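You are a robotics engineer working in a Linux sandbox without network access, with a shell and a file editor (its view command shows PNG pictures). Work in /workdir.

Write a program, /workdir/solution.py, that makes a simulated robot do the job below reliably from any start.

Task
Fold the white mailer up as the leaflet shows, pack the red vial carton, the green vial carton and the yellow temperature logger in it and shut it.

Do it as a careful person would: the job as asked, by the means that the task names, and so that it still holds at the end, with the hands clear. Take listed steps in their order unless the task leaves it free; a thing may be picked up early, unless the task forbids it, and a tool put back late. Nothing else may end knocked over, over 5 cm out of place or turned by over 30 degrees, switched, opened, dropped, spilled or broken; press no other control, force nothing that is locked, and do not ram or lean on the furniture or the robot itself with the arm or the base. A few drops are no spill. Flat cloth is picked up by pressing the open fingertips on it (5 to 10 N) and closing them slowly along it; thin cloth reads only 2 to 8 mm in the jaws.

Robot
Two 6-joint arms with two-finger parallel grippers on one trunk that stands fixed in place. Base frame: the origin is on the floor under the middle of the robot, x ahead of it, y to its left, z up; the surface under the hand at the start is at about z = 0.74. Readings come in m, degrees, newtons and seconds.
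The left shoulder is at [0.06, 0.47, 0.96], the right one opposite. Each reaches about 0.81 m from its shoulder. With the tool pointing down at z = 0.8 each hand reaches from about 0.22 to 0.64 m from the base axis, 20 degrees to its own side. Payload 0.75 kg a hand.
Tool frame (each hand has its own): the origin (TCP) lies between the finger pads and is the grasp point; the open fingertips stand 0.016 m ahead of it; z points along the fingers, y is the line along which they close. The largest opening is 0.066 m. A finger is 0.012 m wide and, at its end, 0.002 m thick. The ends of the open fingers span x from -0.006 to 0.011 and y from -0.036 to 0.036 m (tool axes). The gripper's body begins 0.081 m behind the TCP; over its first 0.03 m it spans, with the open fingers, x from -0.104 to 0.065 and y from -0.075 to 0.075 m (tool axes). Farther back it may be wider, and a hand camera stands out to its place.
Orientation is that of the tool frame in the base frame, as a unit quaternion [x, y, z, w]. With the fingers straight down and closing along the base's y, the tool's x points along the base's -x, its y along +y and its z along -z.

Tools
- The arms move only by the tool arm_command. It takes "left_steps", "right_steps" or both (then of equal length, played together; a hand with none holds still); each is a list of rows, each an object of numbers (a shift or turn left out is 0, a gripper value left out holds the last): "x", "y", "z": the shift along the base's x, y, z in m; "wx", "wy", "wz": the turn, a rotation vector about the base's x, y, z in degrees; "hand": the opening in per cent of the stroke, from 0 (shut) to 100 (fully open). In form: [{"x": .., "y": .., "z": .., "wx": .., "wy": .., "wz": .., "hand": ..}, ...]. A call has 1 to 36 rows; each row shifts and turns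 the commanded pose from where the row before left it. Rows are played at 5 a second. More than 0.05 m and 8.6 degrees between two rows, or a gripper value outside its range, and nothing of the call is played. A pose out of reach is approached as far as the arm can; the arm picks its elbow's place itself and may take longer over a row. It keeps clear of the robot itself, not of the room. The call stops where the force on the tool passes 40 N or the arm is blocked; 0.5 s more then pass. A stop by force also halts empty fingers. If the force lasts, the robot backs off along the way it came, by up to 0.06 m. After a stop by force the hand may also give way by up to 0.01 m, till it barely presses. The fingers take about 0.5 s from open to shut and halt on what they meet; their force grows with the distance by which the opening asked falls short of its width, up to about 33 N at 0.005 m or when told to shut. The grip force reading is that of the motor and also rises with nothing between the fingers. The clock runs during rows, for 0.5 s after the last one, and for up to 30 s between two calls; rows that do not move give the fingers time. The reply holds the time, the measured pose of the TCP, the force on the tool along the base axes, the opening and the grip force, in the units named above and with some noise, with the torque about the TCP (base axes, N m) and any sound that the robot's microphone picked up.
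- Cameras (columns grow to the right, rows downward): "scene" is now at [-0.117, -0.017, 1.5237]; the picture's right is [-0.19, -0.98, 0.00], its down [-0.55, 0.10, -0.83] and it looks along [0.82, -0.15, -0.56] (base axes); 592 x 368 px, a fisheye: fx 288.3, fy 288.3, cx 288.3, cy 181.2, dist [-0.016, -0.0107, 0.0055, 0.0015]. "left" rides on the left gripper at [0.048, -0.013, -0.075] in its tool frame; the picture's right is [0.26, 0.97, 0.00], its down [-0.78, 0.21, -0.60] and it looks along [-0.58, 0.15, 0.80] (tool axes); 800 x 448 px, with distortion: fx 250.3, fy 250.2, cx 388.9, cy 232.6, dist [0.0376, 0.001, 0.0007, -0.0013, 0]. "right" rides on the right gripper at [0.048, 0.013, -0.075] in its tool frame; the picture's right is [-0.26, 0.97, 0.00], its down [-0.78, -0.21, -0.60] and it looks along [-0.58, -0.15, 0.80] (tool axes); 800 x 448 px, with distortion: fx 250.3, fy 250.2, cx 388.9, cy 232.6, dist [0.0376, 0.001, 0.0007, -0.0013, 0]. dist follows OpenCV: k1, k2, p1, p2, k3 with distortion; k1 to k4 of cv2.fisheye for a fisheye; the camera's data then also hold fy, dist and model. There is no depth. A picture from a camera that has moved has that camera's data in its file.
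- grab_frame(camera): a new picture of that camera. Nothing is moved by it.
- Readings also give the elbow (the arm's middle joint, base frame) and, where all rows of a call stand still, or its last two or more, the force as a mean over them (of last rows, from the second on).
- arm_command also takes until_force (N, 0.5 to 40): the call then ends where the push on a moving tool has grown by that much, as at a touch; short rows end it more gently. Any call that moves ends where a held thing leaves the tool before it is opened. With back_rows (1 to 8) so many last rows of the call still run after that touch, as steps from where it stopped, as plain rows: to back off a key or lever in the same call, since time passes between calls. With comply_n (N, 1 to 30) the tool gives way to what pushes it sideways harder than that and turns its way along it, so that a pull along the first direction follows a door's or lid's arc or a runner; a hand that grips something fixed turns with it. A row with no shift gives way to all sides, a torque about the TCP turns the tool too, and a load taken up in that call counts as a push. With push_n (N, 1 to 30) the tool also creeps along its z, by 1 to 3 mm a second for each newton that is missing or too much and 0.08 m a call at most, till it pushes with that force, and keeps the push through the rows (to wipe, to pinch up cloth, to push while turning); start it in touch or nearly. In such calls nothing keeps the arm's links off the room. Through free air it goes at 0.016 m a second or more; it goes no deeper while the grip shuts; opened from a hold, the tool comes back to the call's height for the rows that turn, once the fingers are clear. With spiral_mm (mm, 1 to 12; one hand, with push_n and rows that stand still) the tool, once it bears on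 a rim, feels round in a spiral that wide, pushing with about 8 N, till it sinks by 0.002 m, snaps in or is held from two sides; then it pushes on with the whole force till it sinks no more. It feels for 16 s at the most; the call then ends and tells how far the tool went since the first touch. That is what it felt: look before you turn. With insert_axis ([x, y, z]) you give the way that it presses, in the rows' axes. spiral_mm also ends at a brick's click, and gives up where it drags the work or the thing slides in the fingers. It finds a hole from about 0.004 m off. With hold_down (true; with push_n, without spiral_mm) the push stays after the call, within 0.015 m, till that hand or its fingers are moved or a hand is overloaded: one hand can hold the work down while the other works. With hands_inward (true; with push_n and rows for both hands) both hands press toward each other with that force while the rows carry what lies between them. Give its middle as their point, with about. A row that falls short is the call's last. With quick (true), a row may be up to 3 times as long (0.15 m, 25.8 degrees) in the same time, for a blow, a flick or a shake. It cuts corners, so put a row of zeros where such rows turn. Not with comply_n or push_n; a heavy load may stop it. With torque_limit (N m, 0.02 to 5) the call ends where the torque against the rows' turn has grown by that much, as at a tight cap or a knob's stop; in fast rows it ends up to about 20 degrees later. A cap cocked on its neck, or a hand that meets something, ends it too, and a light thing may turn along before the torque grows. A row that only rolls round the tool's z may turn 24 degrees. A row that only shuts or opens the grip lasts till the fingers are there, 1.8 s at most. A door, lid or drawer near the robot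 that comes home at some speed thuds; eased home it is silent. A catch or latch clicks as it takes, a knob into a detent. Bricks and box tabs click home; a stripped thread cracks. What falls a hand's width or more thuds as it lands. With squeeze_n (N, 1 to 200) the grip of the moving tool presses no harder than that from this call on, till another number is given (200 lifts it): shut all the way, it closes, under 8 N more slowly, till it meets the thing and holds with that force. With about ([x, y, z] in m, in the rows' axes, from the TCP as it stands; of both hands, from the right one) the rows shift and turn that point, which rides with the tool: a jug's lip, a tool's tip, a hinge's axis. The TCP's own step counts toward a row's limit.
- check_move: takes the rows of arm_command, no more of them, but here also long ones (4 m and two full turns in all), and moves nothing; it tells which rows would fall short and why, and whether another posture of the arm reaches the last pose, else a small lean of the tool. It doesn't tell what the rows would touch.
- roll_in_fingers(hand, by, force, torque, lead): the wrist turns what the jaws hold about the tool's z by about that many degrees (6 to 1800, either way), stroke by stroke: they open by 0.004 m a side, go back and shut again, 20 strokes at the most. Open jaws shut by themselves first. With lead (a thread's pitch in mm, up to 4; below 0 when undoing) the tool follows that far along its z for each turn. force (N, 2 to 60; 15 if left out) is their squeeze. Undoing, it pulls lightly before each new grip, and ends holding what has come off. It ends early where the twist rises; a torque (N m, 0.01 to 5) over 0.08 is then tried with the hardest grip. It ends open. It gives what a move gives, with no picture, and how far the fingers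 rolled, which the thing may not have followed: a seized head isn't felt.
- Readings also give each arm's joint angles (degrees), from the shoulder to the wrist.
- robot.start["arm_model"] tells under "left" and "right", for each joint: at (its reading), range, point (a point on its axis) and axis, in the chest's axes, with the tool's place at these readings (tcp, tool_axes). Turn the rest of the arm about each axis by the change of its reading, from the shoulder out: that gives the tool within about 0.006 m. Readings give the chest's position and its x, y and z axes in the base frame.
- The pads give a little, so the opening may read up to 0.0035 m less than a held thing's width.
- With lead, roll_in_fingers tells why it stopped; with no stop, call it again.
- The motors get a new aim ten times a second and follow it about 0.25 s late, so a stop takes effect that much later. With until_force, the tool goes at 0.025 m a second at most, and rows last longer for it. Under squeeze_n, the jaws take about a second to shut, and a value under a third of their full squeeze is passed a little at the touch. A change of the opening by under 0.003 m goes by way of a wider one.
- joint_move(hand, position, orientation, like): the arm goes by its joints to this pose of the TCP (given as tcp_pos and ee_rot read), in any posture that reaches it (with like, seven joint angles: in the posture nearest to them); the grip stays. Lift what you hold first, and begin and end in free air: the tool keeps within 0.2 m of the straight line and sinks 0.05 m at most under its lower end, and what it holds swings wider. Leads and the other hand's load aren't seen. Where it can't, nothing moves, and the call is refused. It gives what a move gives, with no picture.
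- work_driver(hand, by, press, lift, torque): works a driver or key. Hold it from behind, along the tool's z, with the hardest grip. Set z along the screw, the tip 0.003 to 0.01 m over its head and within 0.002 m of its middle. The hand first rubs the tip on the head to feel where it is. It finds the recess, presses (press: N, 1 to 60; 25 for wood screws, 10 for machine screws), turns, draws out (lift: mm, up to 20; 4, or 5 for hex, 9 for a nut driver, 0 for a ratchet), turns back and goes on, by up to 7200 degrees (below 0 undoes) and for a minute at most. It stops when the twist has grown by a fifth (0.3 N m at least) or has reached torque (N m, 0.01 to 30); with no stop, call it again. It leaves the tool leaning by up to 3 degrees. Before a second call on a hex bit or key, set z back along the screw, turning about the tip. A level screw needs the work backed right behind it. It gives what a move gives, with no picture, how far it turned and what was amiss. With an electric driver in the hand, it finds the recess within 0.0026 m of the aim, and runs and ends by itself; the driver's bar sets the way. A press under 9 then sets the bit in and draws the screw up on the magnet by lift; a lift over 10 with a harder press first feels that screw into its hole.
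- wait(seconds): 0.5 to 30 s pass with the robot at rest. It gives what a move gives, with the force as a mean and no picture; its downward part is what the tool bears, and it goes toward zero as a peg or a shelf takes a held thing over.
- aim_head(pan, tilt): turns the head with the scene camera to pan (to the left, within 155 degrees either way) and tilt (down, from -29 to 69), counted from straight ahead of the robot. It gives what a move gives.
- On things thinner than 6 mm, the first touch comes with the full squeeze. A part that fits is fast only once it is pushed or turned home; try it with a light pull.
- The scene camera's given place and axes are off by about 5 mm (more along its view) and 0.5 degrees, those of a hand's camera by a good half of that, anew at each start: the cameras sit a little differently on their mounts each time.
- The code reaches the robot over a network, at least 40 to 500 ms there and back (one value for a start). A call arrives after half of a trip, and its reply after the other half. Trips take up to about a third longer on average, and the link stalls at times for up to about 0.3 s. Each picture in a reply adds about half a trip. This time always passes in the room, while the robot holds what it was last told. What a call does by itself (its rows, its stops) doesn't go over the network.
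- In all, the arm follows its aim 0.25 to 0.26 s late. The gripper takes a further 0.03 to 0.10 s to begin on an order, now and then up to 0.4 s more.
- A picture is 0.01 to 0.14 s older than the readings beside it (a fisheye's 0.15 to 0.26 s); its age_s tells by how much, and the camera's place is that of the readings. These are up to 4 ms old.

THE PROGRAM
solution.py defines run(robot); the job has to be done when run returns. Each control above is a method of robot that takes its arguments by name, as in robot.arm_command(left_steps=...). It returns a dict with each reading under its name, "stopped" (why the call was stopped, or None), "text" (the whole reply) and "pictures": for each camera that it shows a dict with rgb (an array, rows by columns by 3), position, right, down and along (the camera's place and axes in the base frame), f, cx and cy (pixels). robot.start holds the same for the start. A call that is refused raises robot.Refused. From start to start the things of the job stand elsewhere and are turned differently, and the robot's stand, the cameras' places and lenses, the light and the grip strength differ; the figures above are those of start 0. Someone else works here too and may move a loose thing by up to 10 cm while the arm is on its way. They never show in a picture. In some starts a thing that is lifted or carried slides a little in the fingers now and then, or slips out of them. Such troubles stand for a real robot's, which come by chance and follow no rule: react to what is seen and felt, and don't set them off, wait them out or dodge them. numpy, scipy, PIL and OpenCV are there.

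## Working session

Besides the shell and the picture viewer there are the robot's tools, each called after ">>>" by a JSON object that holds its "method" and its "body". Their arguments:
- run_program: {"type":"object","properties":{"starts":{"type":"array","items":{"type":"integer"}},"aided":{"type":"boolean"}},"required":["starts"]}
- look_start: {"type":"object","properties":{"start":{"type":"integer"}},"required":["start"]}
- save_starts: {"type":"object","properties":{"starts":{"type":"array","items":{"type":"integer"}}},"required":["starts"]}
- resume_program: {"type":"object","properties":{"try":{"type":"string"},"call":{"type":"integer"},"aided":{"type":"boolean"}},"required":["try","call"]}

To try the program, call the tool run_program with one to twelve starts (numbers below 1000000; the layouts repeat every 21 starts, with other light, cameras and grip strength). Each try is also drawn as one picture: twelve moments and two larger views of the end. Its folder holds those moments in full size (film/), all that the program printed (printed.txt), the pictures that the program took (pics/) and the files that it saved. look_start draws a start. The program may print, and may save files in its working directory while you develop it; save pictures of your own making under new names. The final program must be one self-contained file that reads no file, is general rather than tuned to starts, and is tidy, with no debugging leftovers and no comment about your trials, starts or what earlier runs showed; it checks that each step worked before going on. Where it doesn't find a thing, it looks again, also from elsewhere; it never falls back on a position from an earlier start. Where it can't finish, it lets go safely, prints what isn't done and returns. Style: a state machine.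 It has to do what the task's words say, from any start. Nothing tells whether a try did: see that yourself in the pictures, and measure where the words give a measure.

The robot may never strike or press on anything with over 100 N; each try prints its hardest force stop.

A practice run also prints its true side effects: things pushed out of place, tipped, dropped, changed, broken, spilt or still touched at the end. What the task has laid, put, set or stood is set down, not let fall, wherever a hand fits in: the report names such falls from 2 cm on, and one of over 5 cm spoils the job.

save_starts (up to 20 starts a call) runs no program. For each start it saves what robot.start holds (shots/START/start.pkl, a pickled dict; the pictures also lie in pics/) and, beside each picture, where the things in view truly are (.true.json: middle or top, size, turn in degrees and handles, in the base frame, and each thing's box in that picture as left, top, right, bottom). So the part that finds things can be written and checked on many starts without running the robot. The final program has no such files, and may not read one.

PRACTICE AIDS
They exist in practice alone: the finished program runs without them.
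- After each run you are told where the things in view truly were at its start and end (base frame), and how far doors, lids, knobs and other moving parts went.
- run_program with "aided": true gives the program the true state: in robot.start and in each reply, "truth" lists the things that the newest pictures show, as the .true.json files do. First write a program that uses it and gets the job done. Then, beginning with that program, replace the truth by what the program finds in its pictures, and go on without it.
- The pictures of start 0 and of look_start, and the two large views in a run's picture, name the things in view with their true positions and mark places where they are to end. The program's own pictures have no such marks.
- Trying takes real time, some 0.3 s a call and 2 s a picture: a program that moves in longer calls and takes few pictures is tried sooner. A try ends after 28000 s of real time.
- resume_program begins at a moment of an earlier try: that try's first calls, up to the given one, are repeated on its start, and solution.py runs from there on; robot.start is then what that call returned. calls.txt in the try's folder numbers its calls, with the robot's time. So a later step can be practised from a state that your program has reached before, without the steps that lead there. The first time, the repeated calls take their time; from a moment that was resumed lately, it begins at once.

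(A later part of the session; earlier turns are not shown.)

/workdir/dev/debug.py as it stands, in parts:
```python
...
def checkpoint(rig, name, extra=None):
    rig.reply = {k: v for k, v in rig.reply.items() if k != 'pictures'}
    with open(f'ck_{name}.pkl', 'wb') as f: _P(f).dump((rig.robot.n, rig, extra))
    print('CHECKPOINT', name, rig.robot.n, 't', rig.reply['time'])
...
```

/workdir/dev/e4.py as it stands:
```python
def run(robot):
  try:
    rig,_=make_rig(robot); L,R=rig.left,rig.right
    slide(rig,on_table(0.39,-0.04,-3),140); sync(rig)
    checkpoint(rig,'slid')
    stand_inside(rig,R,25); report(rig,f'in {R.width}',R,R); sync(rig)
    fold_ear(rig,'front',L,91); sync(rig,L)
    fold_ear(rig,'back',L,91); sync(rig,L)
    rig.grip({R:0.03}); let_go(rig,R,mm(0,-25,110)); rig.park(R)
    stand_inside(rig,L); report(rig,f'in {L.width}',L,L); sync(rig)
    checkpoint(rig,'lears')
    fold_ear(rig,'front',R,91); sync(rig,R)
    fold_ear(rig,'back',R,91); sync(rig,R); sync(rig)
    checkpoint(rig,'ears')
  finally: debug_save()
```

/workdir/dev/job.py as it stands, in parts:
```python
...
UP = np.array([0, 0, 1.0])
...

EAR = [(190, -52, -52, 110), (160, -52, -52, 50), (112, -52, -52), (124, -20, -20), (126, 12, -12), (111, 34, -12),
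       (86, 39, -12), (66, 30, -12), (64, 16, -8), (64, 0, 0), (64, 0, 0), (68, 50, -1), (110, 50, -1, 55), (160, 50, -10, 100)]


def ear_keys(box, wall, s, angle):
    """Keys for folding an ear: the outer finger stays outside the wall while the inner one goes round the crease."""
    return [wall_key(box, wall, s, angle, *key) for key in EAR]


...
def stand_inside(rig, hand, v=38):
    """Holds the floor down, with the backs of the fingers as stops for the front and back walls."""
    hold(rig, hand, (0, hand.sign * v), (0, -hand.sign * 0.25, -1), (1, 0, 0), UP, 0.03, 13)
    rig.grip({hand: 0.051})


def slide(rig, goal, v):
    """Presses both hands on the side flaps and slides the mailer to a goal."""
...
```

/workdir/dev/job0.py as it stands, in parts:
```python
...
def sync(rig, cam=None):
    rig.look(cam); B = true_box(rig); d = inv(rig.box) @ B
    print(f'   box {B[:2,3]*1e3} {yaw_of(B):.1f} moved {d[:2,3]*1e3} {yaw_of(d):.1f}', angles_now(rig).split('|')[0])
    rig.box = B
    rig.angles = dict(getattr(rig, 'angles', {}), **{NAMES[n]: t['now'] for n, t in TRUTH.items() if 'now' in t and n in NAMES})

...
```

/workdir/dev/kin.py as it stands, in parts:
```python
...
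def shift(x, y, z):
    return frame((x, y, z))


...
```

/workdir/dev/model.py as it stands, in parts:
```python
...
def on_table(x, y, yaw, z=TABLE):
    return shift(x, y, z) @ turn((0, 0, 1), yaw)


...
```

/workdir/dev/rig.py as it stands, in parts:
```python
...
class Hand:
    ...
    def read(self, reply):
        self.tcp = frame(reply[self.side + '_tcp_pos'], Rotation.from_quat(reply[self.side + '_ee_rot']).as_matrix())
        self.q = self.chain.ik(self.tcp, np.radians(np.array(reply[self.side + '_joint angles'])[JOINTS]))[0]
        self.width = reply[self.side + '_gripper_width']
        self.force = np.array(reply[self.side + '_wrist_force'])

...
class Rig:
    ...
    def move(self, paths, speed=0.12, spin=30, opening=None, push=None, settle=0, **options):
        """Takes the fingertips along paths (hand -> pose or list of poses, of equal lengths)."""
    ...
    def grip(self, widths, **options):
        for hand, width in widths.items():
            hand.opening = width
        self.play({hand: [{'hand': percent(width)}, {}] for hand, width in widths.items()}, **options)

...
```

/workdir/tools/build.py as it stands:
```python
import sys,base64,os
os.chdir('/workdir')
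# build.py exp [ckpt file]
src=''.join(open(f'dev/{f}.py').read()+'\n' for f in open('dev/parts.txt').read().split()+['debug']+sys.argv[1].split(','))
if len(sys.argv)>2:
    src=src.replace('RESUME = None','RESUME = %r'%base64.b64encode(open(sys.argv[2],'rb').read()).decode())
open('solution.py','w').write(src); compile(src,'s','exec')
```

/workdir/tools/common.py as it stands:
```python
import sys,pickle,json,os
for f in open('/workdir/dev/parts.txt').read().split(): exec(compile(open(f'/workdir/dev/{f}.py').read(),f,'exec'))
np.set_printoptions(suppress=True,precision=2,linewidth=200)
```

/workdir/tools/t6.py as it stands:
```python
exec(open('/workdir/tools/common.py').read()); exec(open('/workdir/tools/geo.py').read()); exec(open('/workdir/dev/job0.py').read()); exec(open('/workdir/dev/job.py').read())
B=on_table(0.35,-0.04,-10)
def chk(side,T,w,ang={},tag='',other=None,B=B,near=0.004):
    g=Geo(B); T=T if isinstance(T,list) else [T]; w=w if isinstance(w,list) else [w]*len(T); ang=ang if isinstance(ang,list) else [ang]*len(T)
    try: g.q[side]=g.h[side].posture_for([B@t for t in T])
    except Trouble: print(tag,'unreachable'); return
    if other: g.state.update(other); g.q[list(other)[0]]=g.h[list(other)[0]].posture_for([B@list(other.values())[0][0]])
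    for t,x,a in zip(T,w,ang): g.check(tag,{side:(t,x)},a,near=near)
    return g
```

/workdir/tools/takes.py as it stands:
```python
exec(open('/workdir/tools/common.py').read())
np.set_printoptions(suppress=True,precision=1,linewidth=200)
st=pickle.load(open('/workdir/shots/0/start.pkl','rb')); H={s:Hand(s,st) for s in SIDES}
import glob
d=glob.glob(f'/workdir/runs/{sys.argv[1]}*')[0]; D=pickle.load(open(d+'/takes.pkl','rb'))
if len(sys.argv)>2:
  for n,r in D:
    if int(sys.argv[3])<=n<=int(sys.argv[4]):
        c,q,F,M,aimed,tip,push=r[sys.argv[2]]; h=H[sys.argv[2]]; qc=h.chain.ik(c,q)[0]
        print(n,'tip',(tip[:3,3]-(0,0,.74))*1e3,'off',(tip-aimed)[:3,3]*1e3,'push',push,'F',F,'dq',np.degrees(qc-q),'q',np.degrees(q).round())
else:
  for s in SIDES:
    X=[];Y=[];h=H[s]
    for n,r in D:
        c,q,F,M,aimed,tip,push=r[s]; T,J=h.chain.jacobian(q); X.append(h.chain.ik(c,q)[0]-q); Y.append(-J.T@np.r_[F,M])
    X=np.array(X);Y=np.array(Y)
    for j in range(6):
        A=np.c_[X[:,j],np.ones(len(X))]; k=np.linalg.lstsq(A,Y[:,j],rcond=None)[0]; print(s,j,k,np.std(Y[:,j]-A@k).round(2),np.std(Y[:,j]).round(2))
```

```bash
cd /workdir; python3 tools/takes.py 053 right 205 212 | cut -c1-190; cat runs/053_start0/calls.txt | tail -9
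```

```text
206 tip [ 407.  -284.4   31.2] off [  49.3 -105.9  -48.8] push [0. 0. 0.] F [ 8.4  3.6 -6.6] dq [ 10.9  -2.1 -14.  -26.4  21.8 -24.4] q [ 18.  20. 132.  81.  19.  14.]
207 tip [385.6 -81.7  81.7] off [-21.4 202.7  50.5] push [0. 0. 0.] F [-7.5 -9.8  0.3] dq [ -29.4  -13.1   42.8   67.5  -29.8 -117.2] q [ 47.  31.  89.  13.  48. 132.]
208 tip [385.3 -81.2  81.9] off [-0.3  0.5  0.2] push [0. 0. 0.] F [-4.9 -5.5  1.7] dq [ 0.2 -0.3 -0.7 -0.2  0.1  0.3] q [ 47.  31.  89.  13.  48. 132.]
209 tip [386.5 -66.3   2.7] off [-1.9 -1.3 -2.8] push [0. 0. 0.] F [-1.2 -2.7  7. ] dq [ -0.9 -10.8   0.8  -2.2   9.3   2.2] q [ 48.  42.  88.  15.  39. 130.]
210 tip [389.3 -64.4   4.1] off [ 1.   0.6 -1.4] push [0. 0. 0.] F [-2.2 -3.2 -4.6] dq [ 0.1 -0.3  0.4  0.7 -0.3 -0.5] q [ 48.  42.  87.  14.  39. 131.]
211 tip [388.7 -66.1   2. ] off [ 0.4 -1.1 -3. ] push [  0.   0. -13.] F [ 6.3  6.3 11.8] dq [-0.  -2.3 -0.5  1.1 -0.4 -0.3] q [ 48.  42.  87.  13.  39. 131.]
212 tip [389.8 -66.1   3.1] off [ 1.5 -1.1 -1.9] push [  0.   0. -13.] F [-0.3 -2.4 -0.3] dq [ 0.1  0.7  0.6 -0.1  0.2 -0.5] q [ 48.  42.  87.  13.  39. 131.]
204 261.9 s arm_command
205 262.0 s grab_frame
206 263.7 s joint_move
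207 266.0 s joint_move
208 267.2 s arm_command
209 268.8 s arm_command
210 269.9 s arm_command
211 271.1 s arm_command
212 272.9 s arm_command
```

```bash
cd /workdir; python3 - <<'E'
s=open('dev/job.py').read()
s=s.replace("""UP, 0.03, 13)
    rig.grip({hand: 0.051})
""","""UP, 0.03, 4)
    rig.grip({hand: 0.051})
    rig.move({hand: shift(0, 0, -0.0005) @ hand.aimed}, speed=0.001, push={hand: -13 * UP})
""")
open('dev/job.py','w').write(s)
s=open('dev/e4.py').read()
s=s.replace("""    slide(rig,on_table(0.39,-0.04,-3),140); sync(rig)
    checkpoint(rig,'slid')
""","").replace("rig.grip({R:0.03}); let_go","rig.move({R:R.aimed}); rig.grip({R:0.03}); let_go")
open('dev/e4.py','w').write(s)
E
python3 tools/build.py job0,job,e4 runs/053_start0/ck_slid.pkl
```

```text
(no output)
```

>>> {"method": "resume_program", "body": {"try": "053_start0", "call": 205, "aided": true}}

```text
start 0: the program ran to its end; ended at 355 s after 66 calls; force stops 0; side effects: mailer is still touched; picture: runs/054_start0/film.png
truly, at the start (base frame, m): white mailer middle [0.323, -0.028, 0.741], turned -106.0 degrees; red vial carton middle [0.319, 0.277, 0.756], turned -115.0 degrees; white mailer inside top [0.327, -0.029, 0.743], turned -106.0 degrees; green vial carton middle [0.436, 0.258, 0.756], turned -93.0 degrees; yellow temperature logger middle [0.35, -0.436, 0.749], turned -130.0 degrees; white mailer left wall top middle [0.367, 0.126, 0.741], turned to 0.0 degrees (shut 90.0, open 0.0); white mailer left outer wall middle [0.358, 0.092, 0.741], turned to -0.0 degrees (shut 90.0, open 0.0); white mailer left front ear middle [0.274, 0.105, 0.741], turned to -0.0 degrees (shut 90.0, open 0.0); white mailer left inner wall middle [0.377, 0.159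, 0.741], turned to 0.0 degrees (shut 90.0, open 0.0); white mailer right back ear middle [0.372, -0.16, 0.741], turned to 0.0 degrees (shut 90.0, open 0.0); white mailer right outer wall middle [0.288, -0.148, 0.741], turned to -0.0 degrees (shut 90.0, open 0.0); white mailer right wall top middle [0.278, -0.181, 0.741], turned to 0.0 degrees (shut 90.0, open 0.0); white mailer left back ear middle [0.435, 0.058, 0.741], turned to 0.0 degrees (shut 90.0, open 0.0); white mailer right inner wall middle [0.269, -0.214, 0.741], turned to 0.0 degrees (shut 90.0, open 0.0); white mailer back wall middle [0.405, -0.051, 0.741], turned to -0.0 degrees (shut 90.0, open 0.0); white mailer front wall middle [0.241, -0.004, 0.741], turned to 0.0 degrees (shut 90.0, open 0.0)
truly, at the end (base frame, m): white mailer middle [0.383, -0.041, 0.741], turned -94.0 degrees; red vial carton middle [0.319, 0.277, 0.756], turned -115.0 degrees; white mailer inside top [0.387, -0.041, 0.743], turned -94.0 degrees; green vial carton middle [0.436, 0.258, 0.756], turned -93.0 degrees; yellow temperature logger middle [0.35, -0.436, 0.749], turned -130.0 degrees; white mailer left front ear middle [0.356, 0.053, 0.774], turned to 84.5 degrees (shut 90.0, open 0.0); white mailer left back ear middle [0.425, 0.051, 0.775], turned to 79.8 degrees (shut 90.0, open 0.0); white mailer left outer wall middle [0.391, 0.084, 0.742], turned to 0.3 degrees (shut 90.0, open 0.0); white mailer back wall middle [0.443, -0.044, 0.773], turned to 79.4 degrees (shut 90.0, open 0.0); white mailer front wall middle [0.326, -0.037, 0.773], turned to 84.9 degrees (shut 90.0, open 0.0); white mailer right lid wing middle [0.483, -0.152, 0.836], turned to 0.9 degrees (shut 90.0, open 0.0); white mailer right back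 ear middle [0.414, -0.141, 0.775], turned to 70.5 degrees (shut 90.0, open 0.0); white mailer left wall top middle [0.393, 0.119, 0.742], turned to 0.6 degrees (shut 90.0, open 0.0); white mailer right wall top middle [0.373, -0.2, 0.742], turned to 0.7 degrees (shut 90.0, open 0.0); white mailer right inner wall middle [0.371, -0.234, 0.742], turned to 0.5 degrees (shut 90.0, open 0.0); white mailer right outer wall middle [0.375, -0.165, 0.742], turned to 0.0 degrees (shut 90.0, open 0.0)
truly, parts that move: white mailer left wall top turns from 90 (shut) to 0 (open) degrees: 0 at the start, 0 to 0.6 on the way, 0.6 at the end; white mailer left outer wall turns from 90 (shut) to 0 (open) degrees: -0 at the start, -0.1 to 0.3 on the way, 0.3 at the end; white mailer left front ear turns from 90 (shut) to 0 (open) degrees: -0 at the start, -38 to 172 on the way, 84.5 at the end; white mailer left inner wall turns from 90 (shut) to 0 (open) degrees: 0 at the start, 0 to 0 on the way, -0 at the end; white mailer right back ear turns from 90 (shut) to 0 (open) degrees: 0 at the start, -37.8 to 172 on the way, 70.5 at the end; white mailer right outer wall turns from 90 (shut) to 0 (open) degrees: -0 at the start, -0.1 to 0.2 on the way, 0 at the end; white mailer right wall top turns from 90 (shut) to 0 (open) degrees: 0 at the start, 0 to 1 on the way, 0.7 at the end; white mailer left back ear turns from 90 (shut) to 0 (open) degrees: 0 at the start, -37.8 to 172 on the way, 79.8 at the end
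t ear=-38 Lfront ear=91 lid=-45 | box 390 -42 0 -3 t0
   box [389.9 -41.8] -3.2 moved [ 1.8 -2.1] -0.7 back=84 front=84 Rfront ear=-38 Lfront ear=91 lid=-45 
[229] half tip [ 41.6 113.5  34.3] off [-0.7  2.5 -7. ] F [10.  -2.8 -9.7] Lback ear=59 back=89 front=84 Lwing=8 Lfront ear=91 Rfront ear=-38 lid=-45 | box 390 -42 0 -3 t0
[231] flat tip [54.8 69.5 37.1] off [ 1.5  5.5 -4.4] F [-9.1 10.   6.3] Lback ear=172 back=89 front=84 Lwing=11 Lfront ear=91 Rfront ear=-38 lid=-46 | box 389 -42 0 -3 t0
[233] off tip [ 31.8 161.3  95.5] off [-0.4  1.3 -5.6] F [ 8.4 -4.5 -7.7] back=89 front=84 Lwing=9 Rfront ear=-38 Lback ear=82 Lfront ear=91 lid=-47 | box 387 -40 0 -1 t0
   box [387.2 -40.2] -1.5 moved [-2.8  1.4] 1.7 back=89 front=84 Lwing=9 Rfront ear=-38 Lback ear=82 Lfront ear=91 lid=-47 
[249] in 0.0507 tip [ 3.3 40.9  2.1] off [ 3.3  2.9 -2.4] F [ 4.6 -5.9 16.1] Lback ear=82 Lfront ear=91 back=89 front=84 lid=-47 Lwing=9 Rfront ear=-38 | box 388 -40 0 -2 t0
   box [387.5 -39.7] -1.6 moved [0.3 0.4] -0.1 Lback ear=82 Lfront ear=91 back=89 front=84 lid=-47 Rback ear=-38 Rfront ear=-38 
CHECKPOINT lears 250 t 323.2
[255] half tip [ -43.2 -111.8   39.2] off [-0.9 -0.8 -2.1] F [-6.1 -4.8  6.2] Lfront ear=91 Lback ear=82 back=89 front=92 Rback ear=-38 lid=-47 | box 388 -39 0 -1 t0
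[257] flat tip [-50.1 -64.7  39.6] off [ 3.2 -0.7 -1.8] F [ 8.6  4.1 -6.5] Lfront ear=91 Lback ear=82 back=88 front=90 Rback ear=-38 lid=-47 | box 389 -39 0 -1 t0
[259] off tip [ -32.1 -159.5  100.4] off [ 0.1  0.5 -0.7] F [ 6.6  3.7 -8.5] Lfront ear=91 Lback ear=82 back=88 front=89 Rfront ear=79 lid=-47 Lwing=9 | box 389 -39 0 -1 t0
   box [388.8 -38.8] -0.7 moved [1.3 1. ] 0.9 Lfront ear=91 Lback ear=82 back=88 front=89 Rfront ear=79 lid=-47 Lwing=9 
[265] half tip [  44.6 -112.5   37.8] off [ 2.3 -1.5 -3.5] F [10.5  0.4 -8.7] Rback ear=69 Lfront ear=91 Lback ear=82 back=90 front=89 Rfront ear=79 | box 389 -39 0 -1 t0
[267] flat tip [ 61.2 -73.   35.8] off [ 7.9 -9.1 -5.7] F [-5.7 -9.8  5.8] Rback ear=172 Lback ear=82 Lfront ear=85 Rwing=12 back=88 front=89 Rfront ear=79 lid=-44 | box 393 -35 0 2 t0
[269] off tip [  32.6 -159.6   97.4] off [ 0.4  0.4 -3.8] F [ 8.7  2.  -7.7] Lfront ear=84 Lback ear=80 back=79 front=85 Rback ear=70 | box 383 -41 0 -4 t0
   box [383.  -40.7] -3.6 moved [-5.8 -1.9] -2.9 Lfront ear=84 Lback ear=80 back=79 front=85 Rback ear=70 
   box [383.  -40.7] -3.6 moved [0. 0.] 0.0 Lfront ear=84 Lback ear=80 back=79 front=85 Rback ear=70 
CHECKPOINT ears 271 t 354.0
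```

```bash
cd /workdir; cut -c1-200 runs/054_start0/printed.txt | head -24
```

```text
[214] in 0.0508 tip [  0.4 -24.7   2.1] off [ 0.4  0.3 -2.4] F [ 5.6  5.  16.6] front=92 back=84 Lfront ear=-38 Rfront ear=-38 Rback ear=-38 Lback ear=-38 Lwing=8 | box 388 -40 0 -2 t0
   box [388.2 -39.6] -2.5 moved [-1.   0.3] -0.5 front=92 back=84 Lfront ear=-38 Rfront ear=-38 Lback ear=-38 Lwing=8 lid=-45 
[219] half tip [-43.2 110.8  39.1] off [-0.9 -0.2 -2.2] F [-6.6  5.5  5.3] Lfront ear=50 front=91 back=84 Rfront ear=-38 Lback ear=-38 lid=-45 | box 390 -42 0 -3 t0
[221] flat tip [-48.2  65.2  39.8] off [ 5.1  1.2 -1.7] F [11.2 -6.3 -6.1] Lfront ear=172 front=89 back=84 Rfront ear=-38 Lback ear=-38 lid=-45 | box 390 -42 0 -3 t0
[223] off tip [-33.  159.7  97.5] off [-0.8 -0.3 -3.6] F [ 6.6 -5.1 -9. ] back=84 front=84 Rfront ear=-38 Lfront ear=91 lid=-45 | box 390 -42 0 -3 t0
   box [389.9 -41.8] -3.2 moved [ 1.8 -2.1] -0.7 back=84 front=84 Rfront ear=-38 Lfront ear=91 lid=-45 
[229] half tip [ 41.6 113.5  34.3] off [-0.7  2.5 -7. ] F [10.  -2.8 -9.7] Lback ear=59 back=89 front=84 Lwing=8 Lfront ear=91 Rfront ear=-38 lid=-45 | box 390 -42 0 -3 t0
[231] flat tip [54.8 69.5 37.1] off [ 1.5  5.5 -4.4] F [-9.1 10.   6.3] Lback ear=172 back=89 front=84 Lwing=11 Lfront ear=91 Rfront ear=-38 lid=-46 | box 389 -42 0 -3 t0
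[233] off tip [ 31.8 161.3  95.5] off [-0.4  1.3 -5.6] F [ 8.4 -4.5 -7.7] back=89 front=84 Lwing=9 Rfront ear=-38 Lback ear=82 Lfront ear=91 lid=-47 | box 387 -40 0 -1 t0
   box [387.2 -40.2] -1.5 moved [-2.8  1.4] 1.7 back=89 front=84 Lwing=9 Rfront ear=-38 Lback ear=82 Lfront ear=91 lid=-47 
[249] in 0.0507 tip [ 3.3 40.9  2.1] off [ 3.3  2.9 -2.4] F [ 4.6 -5.9 16.1] Lback ear=82 Lfront ear=91 back=89 front=84 lid=-47 Lwing=9 Rfront ear=-38 | box 388 -40 0 -2 t0
   box [387.5 -39.7] -1.6 moved [0.3 0.4] -0.1 Lback ear=82 Lfront ear=91 back=89 front=84 lid=-47 Rback ear=-38 Rfront ear=-38 
CHECKPOINT lears 250 t 323.2
[255] half tip [ -43.2 -111.8   39.2] off [-0.9 -0.8 -2.1] F [-6.1 -4.8  6.2] Lfront ear=91 Lback ear=82 back=89 front=92 Rback ear=-38 lid=-47 | box 388 -39 0 -1 t0
[257] flat tip [-50.1 -64.7  39.6] off [ 3.2 -0.7 -1.8] F [ 8.6  4.1 -6.5] Lfront ear=91 Lback ear=82 back=88 front=90 Rback ear=-38 lid=-47 | box 389 -39 0 -1 t0
[259] off tip [ -32.1 -159.5  100.4] off [ 0.1  0.5 -0.7] F [ 6.6  3.7 -8.5] Lfront ear=91 Lback ear=82 back=88 front=89 Rfront ear=79 lid=-47 Lwing=9 | box 389 -39 0 -1 t0
   box [388.8 -38.8] -0.7 moved [1.3 1. ] 0.9 Lfront ear=91 Lback ear=82 back=88 front=89 Rfront ear=79 lid=-47 Lwing=9 
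[265] half tip [  44.6 -112.5   37.8] off [ 2.3 -1.5 -3.5] F [10.5  0.4 -8.7] Rback ear=69 Lfront ear=91 Lback ear=82 back=90 front=89 Rfront ear=79 | box 389 -39 0 -1 t0
[267] flat tip [ 61.2 -73.   35.8] off [ 7.9 -9.1 -5.7] F [-5.7 -9.8  5.8] Rback ear=172 Lback ear=82 Lfront ear=85 Rwing=12 back=88 front=89 Rfront ear=79 lid=-44 | box 393 -35 0 2 t0
[269] off tip [  32.6 -159.6   97.4] off [ 0.4  0.4 -3.8] F [ 8.7  2.  -7.7] Lfront ear=84 Lback ear=80 back=79 front=85 Rback ear=70 | box 383 -41 0 -4 t0
   box [383.  -40.7] -3.6 moved [-5.8 -1.9] -2.9 Lfront ear=84 Lback ear=80 back=79 front=85 Rback ear=70 
   box [383.  -40.7] -3.6 moved [0. 0.] 0.0 Lfront ear=84 Lback ear=80 back=79 front=85 Rback ear=70 
CHECKPOINT ears 271 t 354.0
```

```bash
cd /workdir; python3 - <<'E'
s=open('dev/job.py').read()
a=s.index("EAR = ["); b=s.index("def ear_keys(box")
s=s[:a]+'''EAR = [(190, -52, -52, 110), (160, -52, -52, 50), (112, -52, -52), (124, -20, -20), (126, 12, -12), (111, 34, -12),
       (88, 38, -10), (73, 28, -8), (72, 14, -6), (72, 0, 0), (72, 0, 0), (73, 26, 0), (82, 37, 2), (115, 37, 2),
       (160, 37, -10, 90)]


'''+s[b:]
open('dev/job.py','w').write(s)
E
cat > tools/t7.py <<'E'
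exec(open('/workdir/tools/t6.py').read())
B=on_table(0.39,-0.04,-2)
I=np.eye(4)
for lid in (-45,-53):
  E={'back':90,'front':92,'lid':lid,'right front ear':90}
  K=ear_keys(I,'back',-1,91)
  K=[K[i] for i in (1,2,7,9,11,14)]
  chk('right',[k[0] for k in K],[k[1] for k in K],[dict(E,**{f'right back ear':a}) for a in (-38,-38,122,172,125,90)],'',B=B,near=0.01)
E
python3 tools/t7.py | cut -c1-190
```

```text
 R q[  9  46 100 -94 -65  37]
 R q[ 16  49  96 -90 -61  38]
 R q[ 24  44 107 -78 -58  29] bodyz 19 [back:f-1 5] [lid:f-0 8] [right back ear:f+0 -17] [right wing:f-2 -10]
 R q[ 23  45 105 -80 -58  31] bodyz 20 [back:f+0 -19] [lid:f-0 5] [right back ear:f+0 -18] [right wing:f-2 -9]
 R q[ 24  44 108 -78 -58  29] bodyz 19 [back:f-0 -19] [lid:f-0 5] [right back ear:f+0 -16] [right wing:f-2 -8]
 R q[ 11  33 117 -90 -63  31]
 R q[  9  46 100 -94 -65  37]
 R q[ 16  49  96 -90 -61  38]
 R q[ 24  44 107 -78 -58  29] bodyz 19 [back:f-1 5] [lid:f-0 7] [right back ear:f+0 -17] [right wing:f-2 -12]
 R q[ 23  45 105 -80 -58  31] bodyz 20 [back:f+0 -19] [lid:f-0 5] [right back ear:f+0 -18] [right wing:f-2 -8]
 R q[ 24  44 108 -78 -58  29] bodyz 19 [back:f-0 -19] [lid:f-0 5] [right back ear:f+0 -16] [right wing:f-2 -8]
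 R q[ 11  33 117 -90 -63  31]
```

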